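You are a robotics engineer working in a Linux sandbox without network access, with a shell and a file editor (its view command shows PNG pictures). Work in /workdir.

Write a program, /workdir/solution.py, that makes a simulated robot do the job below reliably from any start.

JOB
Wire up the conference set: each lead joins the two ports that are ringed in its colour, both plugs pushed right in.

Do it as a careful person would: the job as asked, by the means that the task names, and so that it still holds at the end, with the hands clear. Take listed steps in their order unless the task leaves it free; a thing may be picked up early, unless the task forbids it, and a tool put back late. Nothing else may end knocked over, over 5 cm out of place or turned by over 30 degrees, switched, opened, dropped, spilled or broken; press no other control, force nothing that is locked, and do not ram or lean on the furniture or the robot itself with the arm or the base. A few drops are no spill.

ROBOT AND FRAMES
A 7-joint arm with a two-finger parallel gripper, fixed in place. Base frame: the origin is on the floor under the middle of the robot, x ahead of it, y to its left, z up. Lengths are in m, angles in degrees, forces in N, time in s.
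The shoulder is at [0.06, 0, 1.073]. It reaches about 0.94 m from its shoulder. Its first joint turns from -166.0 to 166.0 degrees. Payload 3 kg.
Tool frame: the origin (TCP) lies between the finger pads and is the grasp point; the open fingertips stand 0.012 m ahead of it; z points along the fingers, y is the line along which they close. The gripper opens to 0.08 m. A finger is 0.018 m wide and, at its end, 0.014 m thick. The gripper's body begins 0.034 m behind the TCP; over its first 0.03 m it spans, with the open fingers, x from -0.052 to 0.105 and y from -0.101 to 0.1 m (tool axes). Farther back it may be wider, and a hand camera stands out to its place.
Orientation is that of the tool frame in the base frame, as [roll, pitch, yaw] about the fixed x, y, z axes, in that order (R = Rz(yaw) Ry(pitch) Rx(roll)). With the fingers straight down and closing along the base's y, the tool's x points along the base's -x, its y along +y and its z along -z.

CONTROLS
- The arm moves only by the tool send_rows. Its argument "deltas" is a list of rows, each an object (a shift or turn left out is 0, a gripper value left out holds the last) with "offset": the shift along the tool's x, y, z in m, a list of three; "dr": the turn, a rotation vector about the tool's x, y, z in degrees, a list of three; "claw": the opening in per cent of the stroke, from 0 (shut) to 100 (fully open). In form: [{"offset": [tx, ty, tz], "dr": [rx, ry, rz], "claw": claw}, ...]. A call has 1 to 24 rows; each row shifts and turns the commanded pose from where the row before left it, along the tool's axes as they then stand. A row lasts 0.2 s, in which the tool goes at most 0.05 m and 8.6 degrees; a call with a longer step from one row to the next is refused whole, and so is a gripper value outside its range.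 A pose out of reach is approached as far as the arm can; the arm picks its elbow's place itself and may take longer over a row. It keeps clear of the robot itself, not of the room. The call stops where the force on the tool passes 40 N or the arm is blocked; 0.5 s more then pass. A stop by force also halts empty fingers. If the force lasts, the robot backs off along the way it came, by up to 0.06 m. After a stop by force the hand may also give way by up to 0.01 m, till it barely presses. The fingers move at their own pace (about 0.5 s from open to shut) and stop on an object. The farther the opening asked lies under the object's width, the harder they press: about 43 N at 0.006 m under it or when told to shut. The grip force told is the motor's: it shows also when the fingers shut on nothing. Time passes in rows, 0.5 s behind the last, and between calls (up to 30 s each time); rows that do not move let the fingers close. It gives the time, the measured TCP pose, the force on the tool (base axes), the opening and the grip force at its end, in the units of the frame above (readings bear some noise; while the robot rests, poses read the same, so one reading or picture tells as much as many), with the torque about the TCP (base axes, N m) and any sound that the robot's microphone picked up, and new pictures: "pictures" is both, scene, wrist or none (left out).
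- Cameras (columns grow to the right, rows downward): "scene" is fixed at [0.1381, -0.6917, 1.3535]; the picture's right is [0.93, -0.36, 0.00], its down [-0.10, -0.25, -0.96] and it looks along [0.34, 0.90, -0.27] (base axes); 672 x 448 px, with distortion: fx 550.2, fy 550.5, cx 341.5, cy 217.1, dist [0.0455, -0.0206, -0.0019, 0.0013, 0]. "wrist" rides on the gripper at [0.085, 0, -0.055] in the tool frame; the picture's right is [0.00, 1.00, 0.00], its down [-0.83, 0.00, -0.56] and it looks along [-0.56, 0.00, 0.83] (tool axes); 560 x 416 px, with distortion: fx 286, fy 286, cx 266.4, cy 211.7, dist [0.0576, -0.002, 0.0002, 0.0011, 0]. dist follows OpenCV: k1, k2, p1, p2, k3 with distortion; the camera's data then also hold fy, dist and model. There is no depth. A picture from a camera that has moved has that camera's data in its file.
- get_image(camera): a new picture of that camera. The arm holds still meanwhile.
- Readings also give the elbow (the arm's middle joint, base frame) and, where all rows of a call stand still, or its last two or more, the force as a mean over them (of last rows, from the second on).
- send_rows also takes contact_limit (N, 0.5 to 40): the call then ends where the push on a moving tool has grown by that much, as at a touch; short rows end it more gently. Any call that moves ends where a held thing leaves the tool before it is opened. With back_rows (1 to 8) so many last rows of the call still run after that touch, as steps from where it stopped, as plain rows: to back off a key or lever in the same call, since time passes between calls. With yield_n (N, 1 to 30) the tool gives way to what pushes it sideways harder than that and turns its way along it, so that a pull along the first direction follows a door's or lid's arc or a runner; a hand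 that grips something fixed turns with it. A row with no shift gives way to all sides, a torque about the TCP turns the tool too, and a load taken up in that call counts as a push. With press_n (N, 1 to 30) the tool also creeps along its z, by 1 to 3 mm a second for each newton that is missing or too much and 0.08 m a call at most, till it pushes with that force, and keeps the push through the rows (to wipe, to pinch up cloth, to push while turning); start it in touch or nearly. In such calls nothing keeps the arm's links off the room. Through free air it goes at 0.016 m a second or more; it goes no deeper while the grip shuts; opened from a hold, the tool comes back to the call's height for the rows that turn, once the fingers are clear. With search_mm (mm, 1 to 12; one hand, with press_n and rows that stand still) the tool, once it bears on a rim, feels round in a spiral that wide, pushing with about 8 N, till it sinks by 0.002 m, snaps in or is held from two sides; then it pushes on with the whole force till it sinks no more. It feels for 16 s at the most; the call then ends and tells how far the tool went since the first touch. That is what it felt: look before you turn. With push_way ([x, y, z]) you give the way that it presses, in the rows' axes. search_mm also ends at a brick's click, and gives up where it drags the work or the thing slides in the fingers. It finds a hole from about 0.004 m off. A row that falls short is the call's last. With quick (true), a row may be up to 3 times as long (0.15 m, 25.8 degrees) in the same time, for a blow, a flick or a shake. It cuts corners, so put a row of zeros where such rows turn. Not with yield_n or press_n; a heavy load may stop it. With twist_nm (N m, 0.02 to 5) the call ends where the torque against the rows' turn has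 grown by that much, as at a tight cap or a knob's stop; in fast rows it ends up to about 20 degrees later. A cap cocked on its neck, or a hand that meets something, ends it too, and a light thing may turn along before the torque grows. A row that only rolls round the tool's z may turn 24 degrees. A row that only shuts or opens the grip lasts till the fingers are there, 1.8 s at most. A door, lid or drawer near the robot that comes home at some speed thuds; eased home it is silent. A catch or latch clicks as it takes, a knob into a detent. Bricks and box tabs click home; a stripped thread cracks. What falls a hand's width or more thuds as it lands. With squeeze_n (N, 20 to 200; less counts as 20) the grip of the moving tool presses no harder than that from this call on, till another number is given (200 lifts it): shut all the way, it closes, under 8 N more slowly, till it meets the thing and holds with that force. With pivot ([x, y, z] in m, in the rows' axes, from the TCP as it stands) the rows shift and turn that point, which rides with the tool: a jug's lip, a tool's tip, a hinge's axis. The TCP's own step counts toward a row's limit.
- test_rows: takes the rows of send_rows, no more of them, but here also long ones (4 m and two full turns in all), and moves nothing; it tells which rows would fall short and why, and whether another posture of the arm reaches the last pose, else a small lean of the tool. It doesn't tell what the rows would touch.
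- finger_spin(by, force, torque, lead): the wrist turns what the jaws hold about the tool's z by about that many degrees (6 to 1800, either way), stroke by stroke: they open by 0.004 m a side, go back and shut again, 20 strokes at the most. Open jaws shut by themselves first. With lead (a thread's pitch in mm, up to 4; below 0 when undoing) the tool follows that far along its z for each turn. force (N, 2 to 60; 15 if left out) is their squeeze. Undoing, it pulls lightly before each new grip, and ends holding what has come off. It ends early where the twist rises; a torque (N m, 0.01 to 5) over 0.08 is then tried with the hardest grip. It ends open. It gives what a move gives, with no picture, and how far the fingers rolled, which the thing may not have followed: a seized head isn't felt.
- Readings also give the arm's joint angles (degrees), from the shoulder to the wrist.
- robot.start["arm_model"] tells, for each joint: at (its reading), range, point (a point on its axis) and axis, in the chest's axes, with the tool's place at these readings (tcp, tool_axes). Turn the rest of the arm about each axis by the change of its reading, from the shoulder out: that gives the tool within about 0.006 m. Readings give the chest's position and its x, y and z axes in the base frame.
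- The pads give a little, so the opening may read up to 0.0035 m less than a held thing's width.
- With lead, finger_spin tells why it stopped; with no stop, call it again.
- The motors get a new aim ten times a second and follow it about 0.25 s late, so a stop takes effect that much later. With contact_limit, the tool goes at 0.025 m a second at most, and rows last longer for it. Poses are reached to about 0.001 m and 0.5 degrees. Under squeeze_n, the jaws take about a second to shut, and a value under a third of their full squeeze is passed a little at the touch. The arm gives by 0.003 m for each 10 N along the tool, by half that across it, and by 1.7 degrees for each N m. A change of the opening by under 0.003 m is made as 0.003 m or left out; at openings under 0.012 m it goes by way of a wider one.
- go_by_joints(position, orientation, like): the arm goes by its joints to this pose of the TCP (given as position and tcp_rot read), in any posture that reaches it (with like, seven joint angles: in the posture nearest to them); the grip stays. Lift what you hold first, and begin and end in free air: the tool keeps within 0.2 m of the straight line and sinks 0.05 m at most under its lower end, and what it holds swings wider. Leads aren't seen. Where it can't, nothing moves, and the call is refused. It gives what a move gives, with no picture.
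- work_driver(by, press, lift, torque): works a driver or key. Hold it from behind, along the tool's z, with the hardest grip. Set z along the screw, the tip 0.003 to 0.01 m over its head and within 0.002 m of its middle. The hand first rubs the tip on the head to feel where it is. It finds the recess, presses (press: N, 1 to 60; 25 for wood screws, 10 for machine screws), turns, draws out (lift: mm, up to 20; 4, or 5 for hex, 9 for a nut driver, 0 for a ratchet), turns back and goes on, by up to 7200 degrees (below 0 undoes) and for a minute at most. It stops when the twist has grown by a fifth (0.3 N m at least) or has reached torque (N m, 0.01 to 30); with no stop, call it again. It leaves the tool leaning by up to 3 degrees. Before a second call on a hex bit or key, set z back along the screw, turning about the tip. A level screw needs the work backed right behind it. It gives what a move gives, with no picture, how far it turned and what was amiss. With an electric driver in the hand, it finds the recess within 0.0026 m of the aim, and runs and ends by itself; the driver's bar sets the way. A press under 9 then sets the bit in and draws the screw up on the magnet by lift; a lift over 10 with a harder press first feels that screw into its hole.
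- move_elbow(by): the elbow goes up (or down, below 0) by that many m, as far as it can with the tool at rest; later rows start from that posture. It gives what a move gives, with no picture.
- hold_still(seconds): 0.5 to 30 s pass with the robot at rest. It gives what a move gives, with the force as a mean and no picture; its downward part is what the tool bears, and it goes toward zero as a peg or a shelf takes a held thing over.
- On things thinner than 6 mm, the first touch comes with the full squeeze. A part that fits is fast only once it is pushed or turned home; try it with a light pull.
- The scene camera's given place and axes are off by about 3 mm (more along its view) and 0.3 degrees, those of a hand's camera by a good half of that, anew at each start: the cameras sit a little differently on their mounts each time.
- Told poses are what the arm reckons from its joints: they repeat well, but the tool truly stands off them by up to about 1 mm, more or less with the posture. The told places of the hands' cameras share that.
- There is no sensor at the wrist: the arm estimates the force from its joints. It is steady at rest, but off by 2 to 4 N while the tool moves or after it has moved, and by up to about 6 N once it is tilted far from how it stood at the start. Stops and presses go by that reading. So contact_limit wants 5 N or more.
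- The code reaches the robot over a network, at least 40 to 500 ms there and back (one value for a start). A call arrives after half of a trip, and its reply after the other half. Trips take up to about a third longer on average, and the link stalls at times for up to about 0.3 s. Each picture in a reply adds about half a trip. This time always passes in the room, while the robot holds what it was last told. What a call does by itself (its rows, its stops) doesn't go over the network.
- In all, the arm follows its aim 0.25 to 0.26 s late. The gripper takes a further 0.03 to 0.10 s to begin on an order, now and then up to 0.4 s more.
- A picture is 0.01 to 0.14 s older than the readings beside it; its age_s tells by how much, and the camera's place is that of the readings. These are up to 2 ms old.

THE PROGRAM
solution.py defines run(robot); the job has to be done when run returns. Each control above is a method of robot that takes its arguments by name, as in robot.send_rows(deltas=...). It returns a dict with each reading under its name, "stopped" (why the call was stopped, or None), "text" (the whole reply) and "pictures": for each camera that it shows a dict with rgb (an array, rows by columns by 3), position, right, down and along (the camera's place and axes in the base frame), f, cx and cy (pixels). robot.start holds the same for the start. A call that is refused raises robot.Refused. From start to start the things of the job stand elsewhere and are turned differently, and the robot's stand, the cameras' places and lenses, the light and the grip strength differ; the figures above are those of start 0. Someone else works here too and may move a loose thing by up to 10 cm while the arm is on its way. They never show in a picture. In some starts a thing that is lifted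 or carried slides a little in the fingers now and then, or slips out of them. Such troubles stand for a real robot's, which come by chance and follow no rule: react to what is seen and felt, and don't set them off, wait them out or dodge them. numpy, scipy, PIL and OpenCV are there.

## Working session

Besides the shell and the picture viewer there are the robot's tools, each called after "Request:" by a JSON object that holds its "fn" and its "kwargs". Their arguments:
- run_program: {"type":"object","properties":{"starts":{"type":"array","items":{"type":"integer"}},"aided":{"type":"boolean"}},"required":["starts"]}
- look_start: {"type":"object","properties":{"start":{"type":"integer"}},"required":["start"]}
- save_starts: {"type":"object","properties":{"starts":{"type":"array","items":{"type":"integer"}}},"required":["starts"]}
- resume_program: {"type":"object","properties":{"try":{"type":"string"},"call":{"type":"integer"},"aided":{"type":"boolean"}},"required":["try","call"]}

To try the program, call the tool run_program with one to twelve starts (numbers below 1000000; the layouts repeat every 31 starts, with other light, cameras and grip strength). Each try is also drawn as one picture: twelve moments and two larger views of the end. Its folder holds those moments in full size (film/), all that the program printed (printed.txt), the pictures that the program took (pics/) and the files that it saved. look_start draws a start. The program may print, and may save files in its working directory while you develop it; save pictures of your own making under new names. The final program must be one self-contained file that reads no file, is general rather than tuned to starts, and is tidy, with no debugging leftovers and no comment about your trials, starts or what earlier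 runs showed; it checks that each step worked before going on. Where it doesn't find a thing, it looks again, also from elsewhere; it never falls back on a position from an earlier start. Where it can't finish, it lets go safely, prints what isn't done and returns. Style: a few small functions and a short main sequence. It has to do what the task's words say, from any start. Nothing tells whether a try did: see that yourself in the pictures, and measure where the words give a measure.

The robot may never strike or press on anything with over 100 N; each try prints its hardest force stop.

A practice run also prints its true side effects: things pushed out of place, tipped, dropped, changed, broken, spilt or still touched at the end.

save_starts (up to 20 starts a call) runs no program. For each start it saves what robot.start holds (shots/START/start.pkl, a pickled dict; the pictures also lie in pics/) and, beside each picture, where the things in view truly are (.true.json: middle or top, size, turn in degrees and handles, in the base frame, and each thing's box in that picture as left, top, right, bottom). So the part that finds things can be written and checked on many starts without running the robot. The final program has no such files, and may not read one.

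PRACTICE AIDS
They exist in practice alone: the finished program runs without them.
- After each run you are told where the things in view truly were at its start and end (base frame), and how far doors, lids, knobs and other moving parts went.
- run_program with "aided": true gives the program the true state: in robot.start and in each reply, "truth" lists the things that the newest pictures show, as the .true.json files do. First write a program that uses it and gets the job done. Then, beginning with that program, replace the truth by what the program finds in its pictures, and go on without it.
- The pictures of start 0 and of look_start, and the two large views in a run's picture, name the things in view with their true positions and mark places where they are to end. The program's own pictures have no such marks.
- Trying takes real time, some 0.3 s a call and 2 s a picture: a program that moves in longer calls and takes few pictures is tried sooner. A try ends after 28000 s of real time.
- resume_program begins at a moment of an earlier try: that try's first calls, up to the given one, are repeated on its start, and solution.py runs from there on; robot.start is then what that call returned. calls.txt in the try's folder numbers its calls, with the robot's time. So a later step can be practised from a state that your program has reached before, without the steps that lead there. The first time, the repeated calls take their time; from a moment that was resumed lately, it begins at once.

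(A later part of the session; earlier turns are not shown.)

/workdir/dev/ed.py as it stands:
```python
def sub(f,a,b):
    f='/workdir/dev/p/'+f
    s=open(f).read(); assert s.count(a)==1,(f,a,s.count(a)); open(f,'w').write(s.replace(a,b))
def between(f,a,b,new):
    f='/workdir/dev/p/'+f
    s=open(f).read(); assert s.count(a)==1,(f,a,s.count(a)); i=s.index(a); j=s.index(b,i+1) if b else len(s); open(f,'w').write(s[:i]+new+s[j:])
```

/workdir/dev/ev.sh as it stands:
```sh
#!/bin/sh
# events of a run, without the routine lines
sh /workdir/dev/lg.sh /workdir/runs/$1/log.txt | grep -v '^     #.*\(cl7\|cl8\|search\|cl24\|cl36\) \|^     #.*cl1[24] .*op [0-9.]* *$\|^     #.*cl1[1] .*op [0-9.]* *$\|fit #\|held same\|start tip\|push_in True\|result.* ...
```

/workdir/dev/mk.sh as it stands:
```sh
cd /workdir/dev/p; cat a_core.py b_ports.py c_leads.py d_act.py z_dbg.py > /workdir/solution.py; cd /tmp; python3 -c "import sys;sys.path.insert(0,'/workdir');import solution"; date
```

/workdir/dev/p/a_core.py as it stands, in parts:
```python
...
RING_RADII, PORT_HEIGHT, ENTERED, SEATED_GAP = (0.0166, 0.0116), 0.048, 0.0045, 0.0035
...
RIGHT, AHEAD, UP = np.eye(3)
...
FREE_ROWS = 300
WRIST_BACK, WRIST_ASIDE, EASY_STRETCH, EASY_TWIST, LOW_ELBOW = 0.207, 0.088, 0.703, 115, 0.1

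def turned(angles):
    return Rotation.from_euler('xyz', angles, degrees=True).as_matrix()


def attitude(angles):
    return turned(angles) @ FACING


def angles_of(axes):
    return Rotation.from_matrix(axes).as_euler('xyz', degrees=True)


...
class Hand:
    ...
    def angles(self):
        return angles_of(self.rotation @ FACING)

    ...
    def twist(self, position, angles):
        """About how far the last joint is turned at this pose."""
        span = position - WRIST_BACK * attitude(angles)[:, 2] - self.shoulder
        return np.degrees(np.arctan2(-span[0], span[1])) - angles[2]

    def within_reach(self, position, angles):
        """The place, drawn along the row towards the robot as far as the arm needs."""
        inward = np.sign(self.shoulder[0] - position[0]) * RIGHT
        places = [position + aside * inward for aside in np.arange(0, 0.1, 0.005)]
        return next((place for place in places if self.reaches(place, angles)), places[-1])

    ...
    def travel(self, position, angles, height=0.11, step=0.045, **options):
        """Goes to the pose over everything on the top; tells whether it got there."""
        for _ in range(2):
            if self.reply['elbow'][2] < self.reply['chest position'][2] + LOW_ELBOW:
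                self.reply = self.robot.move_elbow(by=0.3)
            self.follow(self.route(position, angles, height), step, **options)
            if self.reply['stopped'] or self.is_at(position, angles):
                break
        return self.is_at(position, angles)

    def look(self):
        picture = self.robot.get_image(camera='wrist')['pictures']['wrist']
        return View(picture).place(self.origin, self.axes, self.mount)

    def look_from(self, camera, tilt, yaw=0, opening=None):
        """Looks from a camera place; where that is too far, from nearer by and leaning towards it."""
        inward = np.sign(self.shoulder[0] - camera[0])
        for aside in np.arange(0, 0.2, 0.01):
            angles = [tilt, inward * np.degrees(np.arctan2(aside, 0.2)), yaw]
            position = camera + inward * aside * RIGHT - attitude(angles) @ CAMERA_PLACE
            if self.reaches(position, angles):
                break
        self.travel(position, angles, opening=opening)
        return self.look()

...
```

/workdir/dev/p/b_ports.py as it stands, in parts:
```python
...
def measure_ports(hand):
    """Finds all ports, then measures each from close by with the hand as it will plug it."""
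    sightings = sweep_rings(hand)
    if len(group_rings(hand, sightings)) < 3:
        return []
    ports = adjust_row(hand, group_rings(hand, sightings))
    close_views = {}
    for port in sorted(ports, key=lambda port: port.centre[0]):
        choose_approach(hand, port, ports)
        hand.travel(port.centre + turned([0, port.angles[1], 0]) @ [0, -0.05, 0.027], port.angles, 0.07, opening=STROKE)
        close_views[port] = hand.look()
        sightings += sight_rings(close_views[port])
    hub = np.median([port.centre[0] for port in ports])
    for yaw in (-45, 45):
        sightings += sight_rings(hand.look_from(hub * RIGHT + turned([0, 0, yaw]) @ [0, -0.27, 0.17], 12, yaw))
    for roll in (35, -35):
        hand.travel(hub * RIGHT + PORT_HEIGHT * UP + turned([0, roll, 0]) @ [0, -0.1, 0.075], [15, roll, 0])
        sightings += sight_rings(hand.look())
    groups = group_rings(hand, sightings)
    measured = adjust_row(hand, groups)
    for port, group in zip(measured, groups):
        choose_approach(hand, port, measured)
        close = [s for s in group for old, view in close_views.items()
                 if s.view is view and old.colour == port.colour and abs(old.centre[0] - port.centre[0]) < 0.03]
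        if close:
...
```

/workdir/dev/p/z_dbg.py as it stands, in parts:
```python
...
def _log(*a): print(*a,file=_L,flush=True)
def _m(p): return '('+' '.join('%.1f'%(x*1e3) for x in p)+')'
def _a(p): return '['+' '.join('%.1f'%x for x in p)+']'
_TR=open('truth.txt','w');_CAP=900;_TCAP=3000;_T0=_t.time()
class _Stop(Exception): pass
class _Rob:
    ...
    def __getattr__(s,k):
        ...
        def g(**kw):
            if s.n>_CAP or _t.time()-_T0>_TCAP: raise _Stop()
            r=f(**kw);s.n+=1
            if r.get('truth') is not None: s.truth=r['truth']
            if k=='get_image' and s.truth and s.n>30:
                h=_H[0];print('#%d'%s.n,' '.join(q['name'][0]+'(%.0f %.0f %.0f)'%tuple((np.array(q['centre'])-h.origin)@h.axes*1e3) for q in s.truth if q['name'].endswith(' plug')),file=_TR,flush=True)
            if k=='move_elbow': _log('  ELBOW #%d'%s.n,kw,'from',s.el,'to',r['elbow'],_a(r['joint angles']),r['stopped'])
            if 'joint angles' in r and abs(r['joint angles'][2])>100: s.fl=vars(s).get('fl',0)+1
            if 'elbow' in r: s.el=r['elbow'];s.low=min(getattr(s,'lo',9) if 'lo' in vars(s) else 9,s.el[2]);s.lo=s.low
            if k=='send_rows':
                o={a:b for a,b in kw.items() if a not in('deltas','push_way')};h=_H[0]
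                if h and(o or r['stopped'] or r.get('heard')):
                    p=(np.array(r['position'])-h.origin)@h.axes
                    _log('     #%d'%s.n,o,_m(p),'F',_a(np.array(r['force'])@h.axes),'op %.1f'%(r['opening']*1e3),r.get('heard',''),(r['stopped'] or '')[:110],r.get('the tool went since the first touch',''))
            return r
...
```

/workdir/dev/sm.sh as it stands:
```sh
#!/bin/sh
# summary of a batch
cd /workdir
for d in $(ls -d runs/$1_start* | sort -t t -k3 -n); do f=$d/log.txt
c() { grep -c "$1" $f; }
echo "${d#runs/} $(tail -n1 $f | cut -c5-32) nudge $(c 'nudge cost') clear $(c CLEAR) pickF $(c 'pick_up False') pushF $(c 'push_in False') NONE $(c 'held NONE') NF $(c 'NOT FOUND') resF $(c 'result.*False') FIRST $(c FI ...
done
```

```bash
cd /workdir && sh dev/ev.sh 025_start4125 | grep -B4 -A5 "SHORT" | cut -c1-170; cd dev; python3 - <<'E'
from ed import *
sub('a_core.py',"""            if self.reply['elbow'][2] < self.reply['chest position'][2] + LOW_ELBOW:
                self.reply = self.robot.move_elbow(by=0.3)
""","")
sub('a_core.py',"WRIST_BACK, WRIST_ASIDE, EASY_STRETCH, EASY_TWIST, LOW_ELBOW = 0.207, 0.088, 0.703, 115, 0.1",
"""WRIST_BACK, WRIST_ASIDE, EASY_STRETCH, EASY_TWIST, EASY_SWING = 0.207, 0.088, 0.703, 115, 40
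# The free lane in front of the row: the hand's place and angles in it, and the longest move along it.
LANE, LANE_ANGLES, LANE_STRIDE = np.array([0, -0.183, 0.141]), (16, 0, 0), 0.2""")
sub('a_core.py',"""    def look(self):
""",'''    def cross(self, x):
        """Goes along the lane by short moves of the joints, each to a posture with the elbow on top."""
        stops = np.linspace(self.position[0], x, 2 + int(abs(x - self.position[0]) / LANE_STRIDE))
        first, *others = [self.within_reach(LANE + stop * RIGHT, LANE_ANGLES) for stop in stops]
        if not self.travel(first, LANE_ANGLES):
            return
        for stop in others:
            span = self.axes @ (stop - self.shoulder)
            upright = [np.degrees(np.arctan2(span[1], span[0])), 0, 0, 105, 0, 65, self.twist(stop, LANE_ANGLES)]
            try:
                self.reply = self.robot.go_by_joints(
                    position=(self.origin + self.axes @ stop).tolist(), like=[float(angle) for angle in upright],
                    orientation=angles_of(self.axes @ attitude(LANE_ANGLES)).tolist())
            except self.robot.Refused:
                self.travel(stop, LANE_ANGLES)
            if self.reply['stopped']:
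                return

    def visit(self, position, angles, height=0.11, opening=None):
        """Takes the empty hand to a pose. Rows swing the elbow aside bit by bit, so long ways go by the lane."""
        if abs(position[0] - self.position[0]) > LANE_STRIDE or abs(self.reply['joint angles'][2]) > EASY_SWING:
            self.cross(position[0])
        return self.travel(position, angles, height, opening=opening)

    def look(self):
''')
sub('a_core.py',"        self.travel(position, angles, opening=opening)\n        return self.look()","        self.visit(position, angles, opening=opening)\n        return self.look()")
sub('b_ports.py',"hand.travel(port.centre + turned([0, port.angles[1], 0])","hand.visit(port.centre + turned([0, port.angles[1], 0])")
sub('b_ports.py',"hand.travel(hub * RIGHT + PORT_HEIGHT","hand.visit(hub * RIGHT + PORT_HEIGHT")
sub('z_dbg.py',"""            r=f(**kw);s.n+=1
""","""            q0=vars(s).get('q',[0]*7);t0=vars(s).get('t',0)
            try: r=f(**kw)
            except s._r.Refused as e:
                _log('  REFUSED #%d'%s.n,k,_a(q0),str(e)[:200]);raise
            s.n+=1
            if 'joint angles' in r: s.q=r['joint angles'];s.t=r['clock']
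            if k=='go_by_joints': print('#%d'%s.n,_a(q0),_a(s.q),'%.1fs'%(s.t-t0),_m(np.array(r['position'])-kw['position']),r['stopped'],file=_HOP,flush=True)
""")
sub('z_dbg.py',"_TR=open(","_HOP=open('hops.txt','w');_TR=open(")
E
sed -i 's/elb \$(c ELBOW)/ref $(c REFUSED)/' sm.sh; sh mk.sh; sed -i 's/_CAP=900/_CAP=1100/' p/z_dbg.py; sh mk.sh
```

```text
  found #113 (373.9 -127.7) [-104.5] 
  grasp cost 0.27 open 25 at (366.1 -125.7 19.0) [22.0 0.0 -104.5]
  pick_up True op 12.1 plan 4
     #119 cl14 (443.1 -64.5 82.6) F [-8.5 0.2 1.7] op 12.5  STOP17
  TRAVEL SHORT (-26.6 -6.4 -3.4) [-0.5 0.8 -17.5] to (469.7 -58.1 86.1) [22.1 0.0 0.0] [-29.0 32.0 20.6 90.3 3.9 42.3 -39.2]
  found #136 (388.1 -116.6) [-45.2] 
  grasp cost 0.29 open 25 at (386.8 -117.9 16.0) [22.0 0.0 -45.2]
  pick_up True op 12.1 plan 5
    held CORRECTED 
== connect the purple port of the hub 2.5  #152 t316
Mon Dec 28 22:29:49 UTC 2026
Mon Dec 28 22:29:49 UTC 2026
```

Request:
{"fn": "run_program", "kwargs": {"starts": [124030,52495,777,8512], "aided": true}}

```text
start 124030: the program ran to its end; ended at 1097 s after 542 calls; force stops 1, the hardest at 40 N; side effects: none; picture: runs/026_start124030/film.png
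truly, at the start (base frame, m): green lead middle [0.364, 0.392, 0.928]; green plug middle [0.177, 0.517, 0.932], turned 56.0 degrees; green plug middle [0.55, 0.266, 0.932], turned -124.0 degrees; blue lead middle [0.736, -0.102, 0.929]; blue plug middle [0.599, 0.047, 0.932], turned 43.0 degrees; blue plug middle [0.873, -0.251, 0.932], turned -137.0 degrees; red lead middle [0.413, 0.399, 0.93]; red plug middle [0.286, 0.516, 0.932], turned 77.0 degrees; red plug middle [0.491, 0.234, 0.932], turned -145.0 degrees; yellow lead middle [0.781, -0.042, 0.928]; yellow plug middle [0.617, 0.125, 0.932], turned 45.0 degrees; yellow plug middle [0.946, -0.209, 0.932], turned -135.0 degrees; purple lead middle [0.642, 0.12, 0.928]; purple plug middle [0.458, 0.307, 0.932], turned 44.0 degrees; purple plug middle [0.826, -0.068, 0.932], turned -136.0 degrees
truly, at the end (base frame, m): green lead middle [0.435, 0.279, 0.949]; green plug middle [0.592, 0.26, 0.974], turned -49.0 degrees; blue lead middle [0.647, 0.049, 0.952]; blue plug middle [0.653, 0.187, 0.974], turned -48.0 degrees; blue plug middle [0.786, 0.037, 0.974], turned -49.0 degrees; red lead middle [0.498, 0.225, 0.951]; red plug middle [0.52, 0.342, 0.974], turned -49.0 degrees; red plug middle [0.623, 0.224, 0.974], turned -49.0 degrees; yellow lead middle [0.7, -0.017, 0.946]; yellow plug middle [0.686, 0.151, 0.974], turned -48.0 degrees; yellow plug middle [0.867, -0.052, 0.974], turned -49.0 degrees; purple lead middle [0.756, -0.084, 0.944]; purple plug middle [0.717, 0.115, 0.974], turned -48.0 degrees; purple plug middle [0.944, -0.143, 0.973], turned -51.0 degrees; white cupboard right key middle [0.577, -0.007, 0.856], turned to 0.0 degrees (shut 0.0, open 90.0)
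truly, parts that move: white cupboard right key turns from 0 (shut) to 90 (open) degrees: 0 at the start, 0 to 0 on the way, 0 at the end

start 52495: the program ran to its end; ended at 872 s after 461 calls; force stops 0; side effects: none; picture: runs/026_start52495/film.png
truly, at the start (base frame, m): green lead middle [0.382, 0.34, 0.928]; green plug middle [0.236, 0.511, 0.932], turned 40.0 degrees; green plug middle [0.528, 0.168, 0.932], turned -140.0 degrees; blue lead middle [0.808, 0.047, 0.929]; blue plug middle [0.678, 0.202, 0.932], turned 40.0 degrees; blue plug middle [0.939, -0.107, 0.932], turned -140.0 degrees; red lead middle [0.416, 0.502, 0.929]; red plug middle [0.293, 0.647, 0.932], turned 40.0 degrees; red plug middle [0.539, 0.357, 0.932], turned -140.0 degrees; yellow lead middle [0.765, 0.03, 0.928]; yellow plug middle [0.608, 0.203, 0.932], turned 42.0 degrees; yellow plug middle [0.923, -0.144, 0.932], turned -138.0 degrees; purple lead middle [0.58, 0.276, 0.929]; purple plug middle [0.394, 0.462, 0.932], turned 47.0 degrees; purple plug middle [0.78, 0.108, 0.933], turned -124.0 degrees; small pot plant middle [0.207, 0.747, 1.035], turned 45.0 degrees
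truly, at the end (base frame, m): green lead middle [0.435, 0.35, 0.949]; green plug middle [0.437, 0.506, 0.974], turned -48.0 degrees; green plug middle [0.592, 0.331, 0.974], turned -49.0 degrees; blue lead middle [0.659, 0.111, 0.953]; blue plug middle [0.653, 0.257, 0.974], turned -48.0 degrees; blue plug middle [0.785, 0.108, 0.974], turned -50.0 degrees; red lead middle [0.498, 0.297, 0.952]; red plug middle [0.52, 0.413, 0.974], turned -49.0 degrees; red plug middle [0.623, 0.295, 0.974], turned -49.0 degrees; yellow lead middle [0.703, 0.055, 0.949]; yellow plug middle [0.687, 0.223, 0.974], turned -49.0 degrees; yellow plug middle [0.866, 0.018, 0.974], turned -48.0 degrees; purple lead middle [0.749, -0.007, 0.943]; purple plug middle [0.717, 0.185, 0.974], turned -48.0 degrees; purple plug middle [0.944, -0.073, 0.973], turned -50.0 degrees; white cupboard right key middle [0.577, 0.064, 0.856], turned to 0.0 degrees (shut 0.0, open 90.0)
truly, parts that move: white cupboard right key turns from 0 (shut) to 90 (open) degrees: 0 at the start, 0 to 0 on the way, 0 at the end

start 777: the program ran to its end; ended at 842 s after 482 calls; force stops 0; side effects: none; picture: runs/026_start777/film.png
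truly, at the start (base frame, m): green lead middle [0.296, 0.312, 0.928]; green plug middle [0.145, 0.48, 0.932], turned 42.0 degrees; green plug middle [0.446, 0.145, 0.932], turned -138.0 degrees; blue lead middle [0.654, -0.116, 0.929]; blue plug middle [0.521, 0.038, 0.932], turned 41.0 degrees; blue plug middle [0.786, -0.269, 0.932], turned -139.0 degrees; red lead middle [0.326, 0.402, 0.929]; red plug middle [0.218, 0.559, 0.932], turned 35.0 degrees; red plug middle [0.434, 0.246, 0.932], turned -145.0 degrees; yellow lead middle [0.685, -0.018, 0.929]; yellow plug middle [0.533, 0.148, 0.932], turned 22.0 degrees; yellow plug middle [0.856, -0.173, 0.932], turned -141.0 degrees; purple lead middle [0.586, 0.117, 0.928]; purple plug middle [0.43, 0.328, 0.932], turned 37.0 degrees; purple plug middle [0.743, -0.094, 0.932], turned -143.0 degrees
truly, at the end (base frame, m): green lead middle [0.365, 0.279, 0.949]; green plug middle [0.366, 0.436, 0.974], turned -48.0 degrees; green plug middle [0.521, 0.26, 0.974], turned -49.0 degrees; blue lead middle [0.576, 0.049, 0.952]; blue plug middle [0.583, 0.187, 0.974], turned -49.0 degrees; blue plug middle [0.715, 0.037, 0.974], turned -49.0 degrees; red lead middle [0.427, 0.225, 0.951]; red plug middle [0.449, 0.342, 0.974], turned -48.0 degrees; red plug middle [0.553, 0.224, 0.974], turned -49.0 degrees; yellow lead middle [0.63, -0.019, 0.948]; yellow plug middle [0.616, 0.152, 0.974], turned -48.0 degrees; yellow plug middle [0.796, -0.052, 0.974], turned -49.0 degrees; purple lead middle [0.681, -0.081, 0.945]; purple plug middle [0.646, 0.114, 0.974], turned -48.0 degrees; purple plug middle [0.874, -0.143, 0.974], turned -49.0 degrees; white cupboard right key middle [0.506, -0.007, 0.856], turned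 to 0.0 degrees (shut 0.0, open 90.0)
truly, parts that move: white cupboard right key turns from 0 (shut) to 90 (open) degrees: 0 at the start, 0 to 0 on the way, 0 at the end

start 8512: the program ran to its end; ended at 1011 s after 478 calls; force stops 0; side effects: none; picture: runs/026_start8512/film.png
truly, at the start (base frame, m): green lead middle [0.355, 0.378, 0.928]; green plug middle [0.2, 0.54, 0.932], turned 44.0 degrees; green plug middle [0.511, 0.215, 0.932], turned -136.0 degrees; blue lead middle [0.788, 0.007, 0.929]; blue plug middle [0.622, 0.118, 0.932], turned 49.0 degrees; blue plug middle [0.931, -0.127, 0.932], turned -148.0 degrees; red lead middle [0.392, 0.489, 0.929]; red plug middle [0.286, 0.647, 0.932], turned 33.0 degrees; red plug middle [0.497, 0.33, 0.932], turned -148.0 degrees; yellow lead middle [0.738, 0.033, 0.929]; yellow plug middle [0.6, 0.222, 0.934], turned 40.0 degrees; yellow plug middle [0.874, -0.158, 0.932], turned -140.0 degrees; purple lead middle [0.572, 0.224, 0.929]; purple plug middle [0.412, 0.432, 0.932], turned 37.0 degrees; purple plug middle [0.716, 0.005, 0.933], turned -157.0 degrees
truly, at the end (base frame, m): green lead middle [0.435, 0.35, 0.949]; green plug middle [0.437, 0.506, 0.974], turned -49.0 degrees; green plug middle [0.592, 0.331, 0.974], turned -49.0 degrees; blue lead middle [0.647, 0.119, 0.951]; blue plug middle [0.654, 0.257, 0.974], turned -48.0 degrees; blue plug middle [0.786, 0.107, 0.974], turned -49.0 degrees; red lead middle [0.498, 0.296, 0.951]; red plug middle [0.52, 0.413, 0.974], turned -49.0 degrees; red plug middle [0.624, 0.295, 0.974], turned -49.0 degrees; yellow lead middle [0.7, 0.052, 0.948]; yellow plug middle [0.687, 0.223, 0.974], turned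 -49.0 degrees; yellow plug middle [0.866, 0.018, 0.974], turned -49.0 degrees; purple lead middle [0.753, -0.011, 0.945]; purple plug middle [0.717, 0.185, 0.974], turned -48.0 degrees; purple plug middle [0.945, -0.072, 0.974], turned -49.0 degrees; white cupboard right key middle [0.577, 0.064, 0.856], turned to 0.0 degrees (shut 0.0, open 90.0)
truly, parts that move: white cupboard right key turns from 0 (shut) to 90 (open) degrees: 0 at the start, 0 to 0 on the way, 0 at the end
```

```bash
cd /workdir; sh dev/sm.sh 026; tail -qn1 runs/026_*/log.txt | cut -c30-90; wc -l runs/026_*/hops.txt; grep -h REFUSED runs/026_*/log.txt | cut -c1-250 | head; head -24 runs/026_start124030/hops.txt | cut -c1-140
```

```text
026_start777 calls 470 real 1091 clock 84 nudge 5 clear 1 pickF 0 pushF 0 NONE 0 NF 0 resF 0 FIRST 0 carry 0 pop 0 CH 0 short 0 srch 4 blk 0 ref 12 left 0 10/10  0
026_start8512 calls 478 real 1393 clock 10 nudge 7 clear 3 pickF 0 pushF 0 NONE 0 NF 0 resF 0 FIRST 0 carry 0 pop 0 CH 0 short 0 srch 8 blk 0 ref 0 left 0 10/10  0
026_start52495 calls 461 real 1278 clock 87 nudge 6 clear 4 pickF 0 pushF 0 NONE 0 NF 0 resF 0 FIRST 0 carry 0 pop 0 CH 0 short 0 srch 6 blk 0 ref 0 left 0 10/10  0
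026_start124030 calls 527 real 1418 clock 10 nudge 8 clear 2 pickF 0 pushF 0 NONE 0 NF 0 resF 0 FIRST 0 carry 0 pop 0 CH 0 short 0 srch 6 blk 0 ref 15 left 0 10/10  0
 1097 elbow 1.164 flipped 5 from 22:30:15
 872 elbow 1.1591 flipped 3 from 22:30:18
 842 elbow 1.195 flipped None from 22:30:19
 1011 elbow 1.1481 flipped 1 from 22:30:18
   54 runs/026_start124030/hops.txt
   53 runs/026_start52495/hops.txt
   50 runs/026_start777/hops.txt
   54 runs/026_start8512/hops.txt
  211 total
  REFUSED #17 go_by_joints [-21.7 -31.3 39.5 148.6 36.7 46.6 -47.5] it found no way there; nothing moved
  REFUSED #23 go_by_joints [7.2 -44.6 45.3 153.6 38.4 49.5 -17.0] it found no way there; nothing moved
  REFUSED #71 go_by_joints [-13.9 -14.7 16.5 138.3 20.0 44.8 -51.8] it found no way there; nothing moved
  REFUSED #232 go_by_joints [-12.9 -14.6 15.4 138.3 20.0 44.7 -52.0] it found no way there; nothing moved
  REFUSED #237 go_by_joints [7.6 -44.5 45.9 152.8 38.2 50.0 -15.4] it found no way there; nothing moved
  REFUSED #253 go_by_joints [-9.7 -39.1 36.8 153.1 36.9 49.4 -39.6] it found no way there; nothing moved
  REFUSED #269 go_by_joints [-9.3 -38.5 36.3 152.9 35.9 49.3 -39.6] it found no way there; nothing moved
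  REFUSED #302 go_by_joints [-22.0 -15.3 24.2 137.9 22.7 45.8 -53.9] it found no way there; nothing moved
  REFUSED #307 go_by_joints [7.3 -44.6 46.0 152.8 38.1 50.2 -15.0] it found no way there; nothing moved
  REFUSED #315 go_by_joints [-19.9 -37.0 39.7 150.4 38.8 50.7 -47.7] it found no way there; nothing moved
#4 [-8.9 6.8 -0.8 114.8 16.2 49.1 -59.5] [-17.4 20.7 2.2 95.0 14.9 56.0 -63.0] 2.4s (0.1 0.8 0.1) None
#5 [-17.4 20.7 2.2 95.0 14.9 56.0 -63.0] [-21.0 39.3 1.3 65.4 14.0 67.9 -64.7] 1.8s (0.4 1.0 -0.6) None
#11 [-22.1 46.0 1.4 54.0 13.6 72.4 -64.6] [-19.3 27.2 2.1 84.9 14.4 60.0 -63.9] 1.9s (-0.3 -0.2 0.3) None
#12 [-19.3 27.2 2.1 84.9 14.4 60.0 -63.9] [2.0 3.3 -9.8 119.4 16.7 47.7 -58.2] 2.2s (0.4 0.3 -0.3) None
#13 [2.0 3.3 -9.8 119.4 16.7 47.7 -58.2] [-12.0 -16.6 18.8 141.5 20.6 42.5 -47.5] 1.9s (0.2 -0.0 -0.2) None
#17 [-11.8 -16.5 18.6 141.4 21.0 42.5 -47.3] [-21.7 -31.3 39.5 148.6 36.7 46.6 -47.5] 1.7s (-0.6 -0.1 -0.4) None
#28 [-0.8 -39.6 34.5 154.8 34.3 47.6 -32.4] [-21.3 -34.1 38.2 149.4 37.2 49.8 -49.7] 2.4s (-0.7 0.2 0.2) None
#32 [-23.5 -34.7 39.8 149.1 38.9 50.4 -50.9] [-27.2 -29.0 37.9 146.0 35.4 48.9 -53.9] 2.0s (-0.3 0.2 0.4) None
#36 [-28.6 -29.3 39.1 146.0 36.2 49.1 -54.5] [-11.9 -19.3 18.4 142.7 21.8 44.6 -49.1] 2.4s (-0.3 0.2 0.2) None
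#50 [-30.7 46.1 17.2 54.6 1.6 72.8 -61.1] [-26.2 12.4 14.2 106.6 12.5 52.6 -60.9] 2.5s (-0.1 0.0 0.2) None
#51 [-26.2 12.4 14.2 106.6 12.5 52.6 -60.9] [-20.0 -10.6 19.1 134.2 20.0 45.6 -55.0] 2.0s (-0.3 0.1 0.2) None
#52 [-20.0 -10.6 19.1 134.2 20.0 45.6 -55.0] [-21.2 -34.6 38.5 149.6 37.6 49.8 -49.2] 1.8s (-0.3 0.5 -0.2) None
#56 [-19.8 -34.3 37.4 150.0 36.9 48.9 -49.0] [-13.2 -16.5 17.2 140.3 21.0 44.4 -51.3] 1.7s (0.4 -0.5 -0.6) None
#57 [-13.2 -16.5 17.2 140.3 21.0 44.4 -51.3] [-9.4 -1.4 3.1 124.2 16.6 47.5 -58.1] 1.5s (-0.0 0.7 -0.4) None
#71 [-0.9 9.2 -11.4 110.2 19.1 52.4 -64.2] [-13.9 -14.7 16.5 138.3 20.0 44.8 -51.8] 1.8s (-0.2 0.4 -0.1) None
#76 [-2.4 -34.6 27.7 153.3 29.4 45.7 -36.8] [-13.0 -14.4 15.4 138.2 20.0 44.9 -52.1] 1.7s (0.4 -0.7 -0.1) None
#77 [-13.0 -14.4 15.4 138.2 20.0 44.9 -52.1] [-19.4 9.1 8.0 110.5 15.1 51.8 -61.5] 2.6s (-1.0 0.0 -0.1) None
#78 [-19.4 9.1 8.0 110.5 15.1 51.8 -61.5] [-26.0 43.0 8.6 58.5 8.5 71.2 -63.8] 3.2s (-0.0 0.2 -0.3) None
#82 [-26.0 43.2 8.7 58.0 8.7 71.5 -63.5] [-23.0 8.1 12.4 112.0 14.0 50.9 -60.5] 2.7s (-0.2 0.3 -0.1) None
#83 [-23.0 8.1 12.4 112.0 14.0 50.9 -60.5] [-14.7 -16.4 18.6 139.8 21.3 45.0 -51.3] 2.6s (0.6 -0.6 -0.3) None
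#119 [-27.8 -15.0 28.9 136.8 24.2 46.3 -55.5] [-23.4 9.4 12.4 110.3 13.7 51.7 -60.6] 1.7s (0.2 0.2 -0.1) None
#120 [-23.4 9.4 12.4 110.3 13.7 51.7 -60.6] [-31.2 41.3 17.3 62.6 2.8 69.5 -61.1] 2.3s (-0.0 0.2 0.1) None
#182 [-41.5 50.1 38.6 54.6 -15.9 73.3 -54.7] [-15.5 15.9 1.1 100.6 15.5 55.2 -63.7] 2.4s (-0.4 -0.4 0.3) None
#183 [-15.5 15.9 1.1 100.6 15.5 55.2 -63.7] [-9.9 -4.2 5.4 127.5 16.7 46.5 -56.4] 1.7s (-0.2 0.3 -0.1) None
```

```bash
cd /workdir; wc -l dev/p/*.py; awk 'length>120{print FILENAME": "FNR}' dev/p/[a-d]*.py; cat dev/p/a_core.py
```

```text
  325 dev/p/a_core.py
  179 dev/p/b_ports.py
  182 dev/p/c_leads.py
  557 dev/p/d_act.py
   17 dev/p/t_j7.py
   15 dev/p/t_push.py
   19 dev/p/t_survey.py
  118 dev/p/z_dbg.py
 1412 total
"""Wires up the conference set: each lead joins the two ports ringed in its colour.

All work is done in the row's frame: x runs to the right along the devices, y points at them
(their faces are the plane y = 0) and z is the height over the cupboard's top.
Angles are (tilt, roll, yaw) in degrees; at zero the fingers point down and the hand faces the row.
"""
import itertools
from dataclasses import dataclass, replace

import cv2
import numpy as np
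from scipy import ndimage
from scipy.optimize import least_squares
from scipy.spatial.transform import Rotation


@dataclass(frozen=True)
class Kind:
    """What the plugs of one lead are like."""
    hue: float
    hue_span: float
    width: float
    tip: float
    round_tip: bool


KINDS = {
    'red': Kind(2, 16, 0.013, 0.014, True),
    'yellow': Kind(50, 11, 0.019, 0.013, False),
    'green': Kind(130, 30, 0.013, 0.014, True),
    'blue': Kind(221, 16, 0.019, 0.009, False),
    'purple': Kind(272, 24, 0.013, 0.010, True),
}
LABELS = {colour: number for number, colour in enumerate(KINDS, 1)}
HIDDEN = len(LABELS) + 1

# The plugs and ports.
PLUG_LENGTH, PLUG_HEIGHT, EDGE_RADIUS, BOOT_LENGTH, CABLE_RADIUS = 0.030, 0.013, 0.0024, 0.010, 0.0018
RING_RADII, PORT_HEIGHT, ENTERED, SEATED_GAP = (0.0166, 0.0116), 0.048, 0.0045, 0.0035
# Ever harder pushes: least depth to begin at, aim beyond the seat, step per row, force.
PUSHES = [(0.0015, 0.008, 0.001, 24), (0.0025, 0.015, 0.001, 36), (0.004, 0.016, 0.004, 40)]
# At tall devices the hand leans back by at least this tilt, and holds the plug this far behind its front.
TALL_DEVICES = {'green': (27, 0.025), 'blue': (22, 0.024), 'red': (22, 0.020)}
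# Ports as (colour, on the hub), so ordered that plugged leads leave the loose ones free.
ORDER = [('yellow', True), ('purple', False), ('purple', True), ('red', True), ('green', True),
         ('blue', False), ('blue', True), ('yellow', False), ('red', False), ('green', False)]
ROOM_BESIDE_ROW, LEAST_SLACK, NEAR_ROW, LAST_DROP = 0.23, 0.105, -0.1, 0.01

RIGHT, AHEAD, UP = np.eye(3)
FACING = np.array([[0., -1., 0.], [-1., 0., 0.], [0., 0., -1.]])
FLAT_IN_HAND = np.array([[0., 1., 0.], [-1., 0., 0.], [0., 0., 1.]])

# The hand in the tool's axes, the picture rows that its fingers leave free, and the arm.
STROKE, FINGER_THICKNESS = 0.08, 0.014
FINGER_HEEL = np.array([0.009, 0., 0.012])
SHUT_FINGERS = np.array([[-0.009, -0.015, -0.06], [0.009, 0.015, 0.012]])
CAMERA_PLACE = np.array([0.085, 0., -0.055])
HAND_BOXES = np.array([
    [[-0.022, -0.101, -0.064], [0.022, 0.101, -0.034]],
    [[-0.032, -0.101, -0.100], [0.032, 0.101, -0.055]],
    [[-0.052, -0.015, -0.084], [0.000, 0.015, -0.044]],
    [[0.066, -0.022, -0.090], [0.093, 0.022, -0.050]],
    [[0.066, -0.022, -0.090], [0.105, 0.022, -0.065]],
])
HAND_CORNERS = np.array([corner for box in HAND_BOXES for corner in itertools.product(*box.T)])
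FREE_ROWS = 300
WRIST_BACK, WRIST_ASIDE, EASY_STRETCH, EASY_TWIST, EASY_SWING = 0.207, 0.088, 0.703, 115, 40
# The free lane in front of the row: the hand's place and angles in it, and the longest move along it.
LANE, LANE_ANGLES, LANE_STRIDE = np.array([0, -0.183, 0.141]), (16, 0, 0), 0.2


def turned(angles):
    return Rotation.from_euler('xyz', angles, degrees=True).as_matrix()


def attitude(angles):
    return turned(angles) @ FACING


def angles_of(axes):
    return Rotation.from_matrix(axes).as_euler('xyz', degrees=True)


def norm(vectors):
    return np.linalg.norm(vectors, axis=-1)


# ---------------------------------------------------------------- pictures

def disc(radius):
    return cv2.getStructuringElement(cv2.MORPH_ELLIPSE, (2 * radius + 1,) * 2)


def colour_labels(rgb):
    """Gives each pixel the label of the lead colour that it shows, or 0."""
    sample = rgb[::4, ::4].reshape(-1, 3).astype(np.float32) + 1
    top = sample.max(1)
    grey = (top < 245) & (sample.min(1) > 0.65 * top)
    white = np.ones(3)
    if grey.any():
        sample = sample[grey & (top >= np.percentile(top[grey], 70))]
        white = np.median(sample / sample.mean(1, keepdims=True), 0)
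    image = cv2.GaussianBlur((rgb / white).astype(np.float32), (0, 0), 0.6)
    hue, saturation, value = cv2.split(cv2.cvtColor(image, cv2.COLOR_RGB2HSV))
    chroma = saturation * value
    purity = chroma / (value + 10)
    labels = np.zeros(hue.shape, np.uint8)
    around = np.ones((5, 5), np.uint8)
    for colour, kind in KINDS.items():
        own = (np.abs((hue - kind.hue + 180) % 360 - 180) < kind.hue_span) & (chroma > 5)
        purest, strongest = cv2.dilate(purity * own, around), cv2.dilate(chroma * own, around)
        floor = 0.3 if kind.hue < 90 else 0.22
        labels[own & (purest > floor) & ((chroma > 0.5 * strongest) | (purity > 0.85 * purest))] = LABELS[colour]
    return labels


class View:
    """One picture with its colour labels and its camera's place."""

    def __init__(self, picture):
        self.picture = picture
        self.labels = colour_labels(picture['rgb'])
        self.lens = np.array([[picture['f'], 0, picture['cx']],
                              [0, picture.get('fy', picture['f']), picture['cy']], [0, 0, 1]])
        self.distortion = np.array(picture.get('dist', np.zeros(5)), float)
        self.told_origin = self.origin = np.array(picture['position'], float)
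        self.told_axes = self.axes = np.array([picture[key] for key in ('right', 'down', 'along')], float)

    def place(self, origin, axes, mount):
        """Expresses the camera in the given frame, with its mount's shift and turn put right."""
        self.origin = (self.told_origin + mount[:3] @ self.told_axes - origin) @ axes
        self.axes = Rotation.from_rotvec(mount[3:]).as_matrix().T @ self.told_axes @ axes
        return self

    def depth(self, points):
        return (points - self.origin) @ self.axes[2]

    def project(self, points):
        seen = (points - self.origin) @ self.axes.T
        x, y = (np.clip(seen[..., i] / np.maximum(seen[..., 2], 1e-3), -2, 2) for i in (0, 1))
        k1, k2, p1, p2, k3 = self.distortion
        r2 = x * x + y * y
        scale = 1 + r2 * (k1 + r2 * (k2 + r2 * k3))
        bent = np.stack([x * scale + 2 * p1 * x * y + p2 * (r2 + 2 * x * x),
                         y * scale + 2 * p2 * x * y + p1 * (r2 + 2 * y * y)], -1)
        return bent * self.lens.diagonal()[:2] + self.lens[:2, 2]

    def rays(self, pixels):
        """Unit rays through the pixels, in the camera's axes."""
        flat = cv2.undistortPoints(np.reshape(pixels, (-1, 1, 2)).astype(float), self.lens, self.distortion)[:, 0]
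        rays = np.c_[flat, np.ones(len(flat))]
        return rays / norm(rays)[:, None]

    def on_plane(self, rays, axis, level):
        ways = rays @ self.axes
        return self.origin + ways * ((level - self.origin[axis]) / ways[:, axis])[:, None]

    def covered(self, label):
        """The pixels that other colours cover, with their blurred edges."""
        others = ((self.labels > 0) & (self.labels != label)).astype(np.uint8)
        return (cv2.dilate(others, disc(2)) > 0) & (self.labels != label)

    def thickness(self, label):
        """For each pixel, the angle to the edge of its patch of that colour, bridged under crossing cables."""
        own = (self.labels == label).astype(np.uint8)
        own |= self.covered(label) & cv2.morphologyEx(own, cv2.MORPH_CLOSE, disc(9))
        distance = cv2.distanceTransform(own, cv2.DIST_L2, cv2.DIST_MASK_PRECISE)
        return cv2.GaussianBlur(distance, (0, 0), 0.7) / np.float32(self.lens[0, 0])


# ---------------------------------------------------------------- the arm

class Hand:
    """The arm, its gripper and its camera, worked in the row's frame."""

    def __init__(self, robot):
        self.robot = robot
        self.reply = robot.start
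        self.origin, self.axes = np.zeros(3), turned([0, 0, -90])
        self.mount = np.zeros(6)
        self.left_bound = -np.inf
        self.sounds = set()

    @property
    def position(self):
        return (np.array(self.reply['position']) - self.origin) @ self.axes

    @property
    def rotation(self):
        return self.axes.T @ turned(self.reply['tcp_rot'])

    @property
    def angles(self):
        return angles_of(self.rotation @ FACING)

    @property
    def shoulder(self):
        start = self.robot.start
        return (np.add(start['chest position'], start['arm_model']['point'][1]) - self.origin) @ self.axes

    def reaches(self, position, angles):
        """Whether the hand stays by the row at this pose, and the arm isn't fully stretched."""
        axes = attitude(angles)
        span = position - WRIST_BACK * axes[:, 2] - self.shoulder
        stretch = np.hypot(norm(np.cross(span, axes[:, 2])) - WRIST_ASIDE, span @ axes[:, 2])
        return stretch < EASY_STRETCH and position[0] + (HAND_CORNERS @ axes[0]).min() > self.left_bound

    def twist(self, position, angles):
        """About how far the last joint is turned at this pose."""
        span = position - WRIST_BACK * attitude(angles)[:, 2] - self.shoulder
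        return np.degrees(np.arctan2(-span[0], span[1])) - angles[2]

    def within_reach(self, position, angles):
        """The place, drawn along the row towards the robot as far as the arm needs."""
        inward = np.sign(self.shoulder[0] - position[0]) * RIGHT
        places = [position + aside * inward for aside in np.arange(0, 0.1, 0.005)]
        return next((place for place in places if self.reaches(place, angles)), places[-1])

    def poses(self, path, step):
        """The path of places and angles, cut into poses that lie one row apart."""
        poses = [(self.position, self.rotation)]
        for goal, angles in path:
            position, rotation = poses[-1]
            turn = Rotation.from_matrix(rotation.T @ attitude(angles)).as_rotvec()
            count = int(np.ceil(max(norm(goal - position) / step, np.degrees(norm(turn)) / 8, 0.5)))
            poses += [(position + part * (goal - position), rotation @ Rotation.from_rotvec(part * turn).as_matrix())
                      for part in np.arange(1, count + 1) / count]
        return poses

    def send(self, rows, **options):
        """Runs the rows and tells whether nothing stopped them."""
        self.reply = self.robot.send_rows(deltas=rows, **options)
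        self.sounds |= {sound for sound in ('snap', 'pop') if sound in str(self.reply.get('heard'))}
        return not self.reply['stopped']

    def follow(self, path, step=0.04, opening=None, **options):
        """Goes along the path; tells whether it came to the end."""
        poses = self.poses(path, step)
        rows = [{'offset': ((goal - position) @ rotation).tolist(),
                 'dr': Rotation.from_matrix(rotation.T @ axes).as_rotvec(degrees=True).tolist()}
                for (position, rotation), (goal, axes) in zip(poses, poses[1:])]
        if opening is not None:
            rows[0]['claw'] = 100 * opening / STROKE
        for first in range(0, len(rows), 24):
            end, _ = poses[min(first + 24, len(rows))]
            if not self.send(rows[first:first + 24], **options) or norm(self.position - end) > 0.01:
                return False
        return True

    def shift(self, by, step=0.02, **options):
        return self.follow([(self.position + by, self.angles)], step, **options)

    def rise(self, by, step=0.02, **options):
        return self.follow([(self.within_reach(self.position + by * UP, self.angles), self.angles)], step, **options)

    def grip(self, opening):
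        self.send([{'claw': 100 * opening / STROKE}])

    def is_at(self, position, angles):
        return norm(self.position - position) < 0.004 and np.abs(self.angles - angles).max() < 2

    def route(self, position, angles, height):
        """A path that rises to the height, keeps the hand off the row and within reach, and ends at the pose."""
        first, last = np.r_[self.position, self.angles], np.r_[position, angles]
        first[2], last[2] = max(first[2], height), max(last[2], height)
        count = int(max(1, np.ceil(np.abs(last - first)[3:].max() / 16)))
        path = []
        for pose in np.linspace(first, last, count + 1):
            if pose[2] < 0.22:
                pose[1] = min(pose[1], -0.015 - (HAND_CORNERS @ attitude(pose[3:])[1]).max())
            path.append((self.within_reach(pose[:3], pose[3:]), pose[3:]))
        return path + [(np.asarray(position), angles)]

    def travel(self, position, angles, height=0.11, step=0.045, **options):
        """Goes to the pose over everything on the top; tells whether it got there."""
        for _ in range(2):
            self.follow(self.route(position, angles, height), step, **options)
            if self.reply['stopped'] or self.is_at(position, angles):
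                break
        return self.is_at(position, angles)

    def cross(self, x):
        """Goes along the lane by short moves of the joints, each to a posture with the elbow on top."""
        stops = np.linspace(self.position[0], x, 2 + int(abs(x - self.position[0]) / LANE_STRIDE))
        first, *others = [self.within_reach(LANE + stop * RIGHT, LANE_ANGLES) for stop in stops]
        if not self.travel(first, LANE_ANGLES):
            return
        for stop in others:
            span = self.axes @ (stop - self.shoulder)
            upright = [np.degrees(np.arctan2(span[1], span[0])), 0, 0, 105, 0, 65, self.twist(stop, LANE_ANGLES)]
            try:
                self.reply = self.robot.go_by_joints(
                    position=(self.origin + self.axes @ stop).tolist(), like=[float(angle) for angle in upright],
                    orientation=angles_of(self.axes @ attitude(LANE_ANGLES)).tolist())
            except self.robot.Refused:
                self.travel(stop, LANE_ANGLES)
            if self.reply['stopped']:
                return

    def visit(self, position, angles, height=0.11, opening=None):
        """Takes the empty hand to a pose. Rows swing the elbow aside bit by bit, so long ways go by the lane."""
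        if abs(position[0] - self.position[0]) > LANE_STRIDE or abs(self.reply['joint angles'][2]) > EASY_SWING:
            self.cross(position[0])
        return self.travel(position, angles, height, opening=opening)

    def look(self):
        picture = self.robot.get_image(camera='wrist')['pictures']['wrist']
        return View(picture).place(self.origin, self.axes, self.mount)

    def look_from(self, camera, tilt, yaw=0, opening=None):
        """Looks from a camera place; where that is too far, from nearer by and leaning towards it."""
        inward = np.sign(self.shoulder[0] - camera[0])
        for aside in np.arange(0, 0.2, 0.01):
            angles = [tilt, inward * np.degrees(np.arctan2(aside, 0.2)), yaw]
            position = camera + inward * aside * RIGHT - attitude(angles) @ CAMERA_PLACE
            if self.reaches(position, angles):
                break
        self.visit(position, angles, opening=opening)
        return self.look()

    def glance(self, x):
        """A slanting look at the leads and the faces around x."""
        return self.look_from(np.array([x, -0.28, 0.17]), 16)
```

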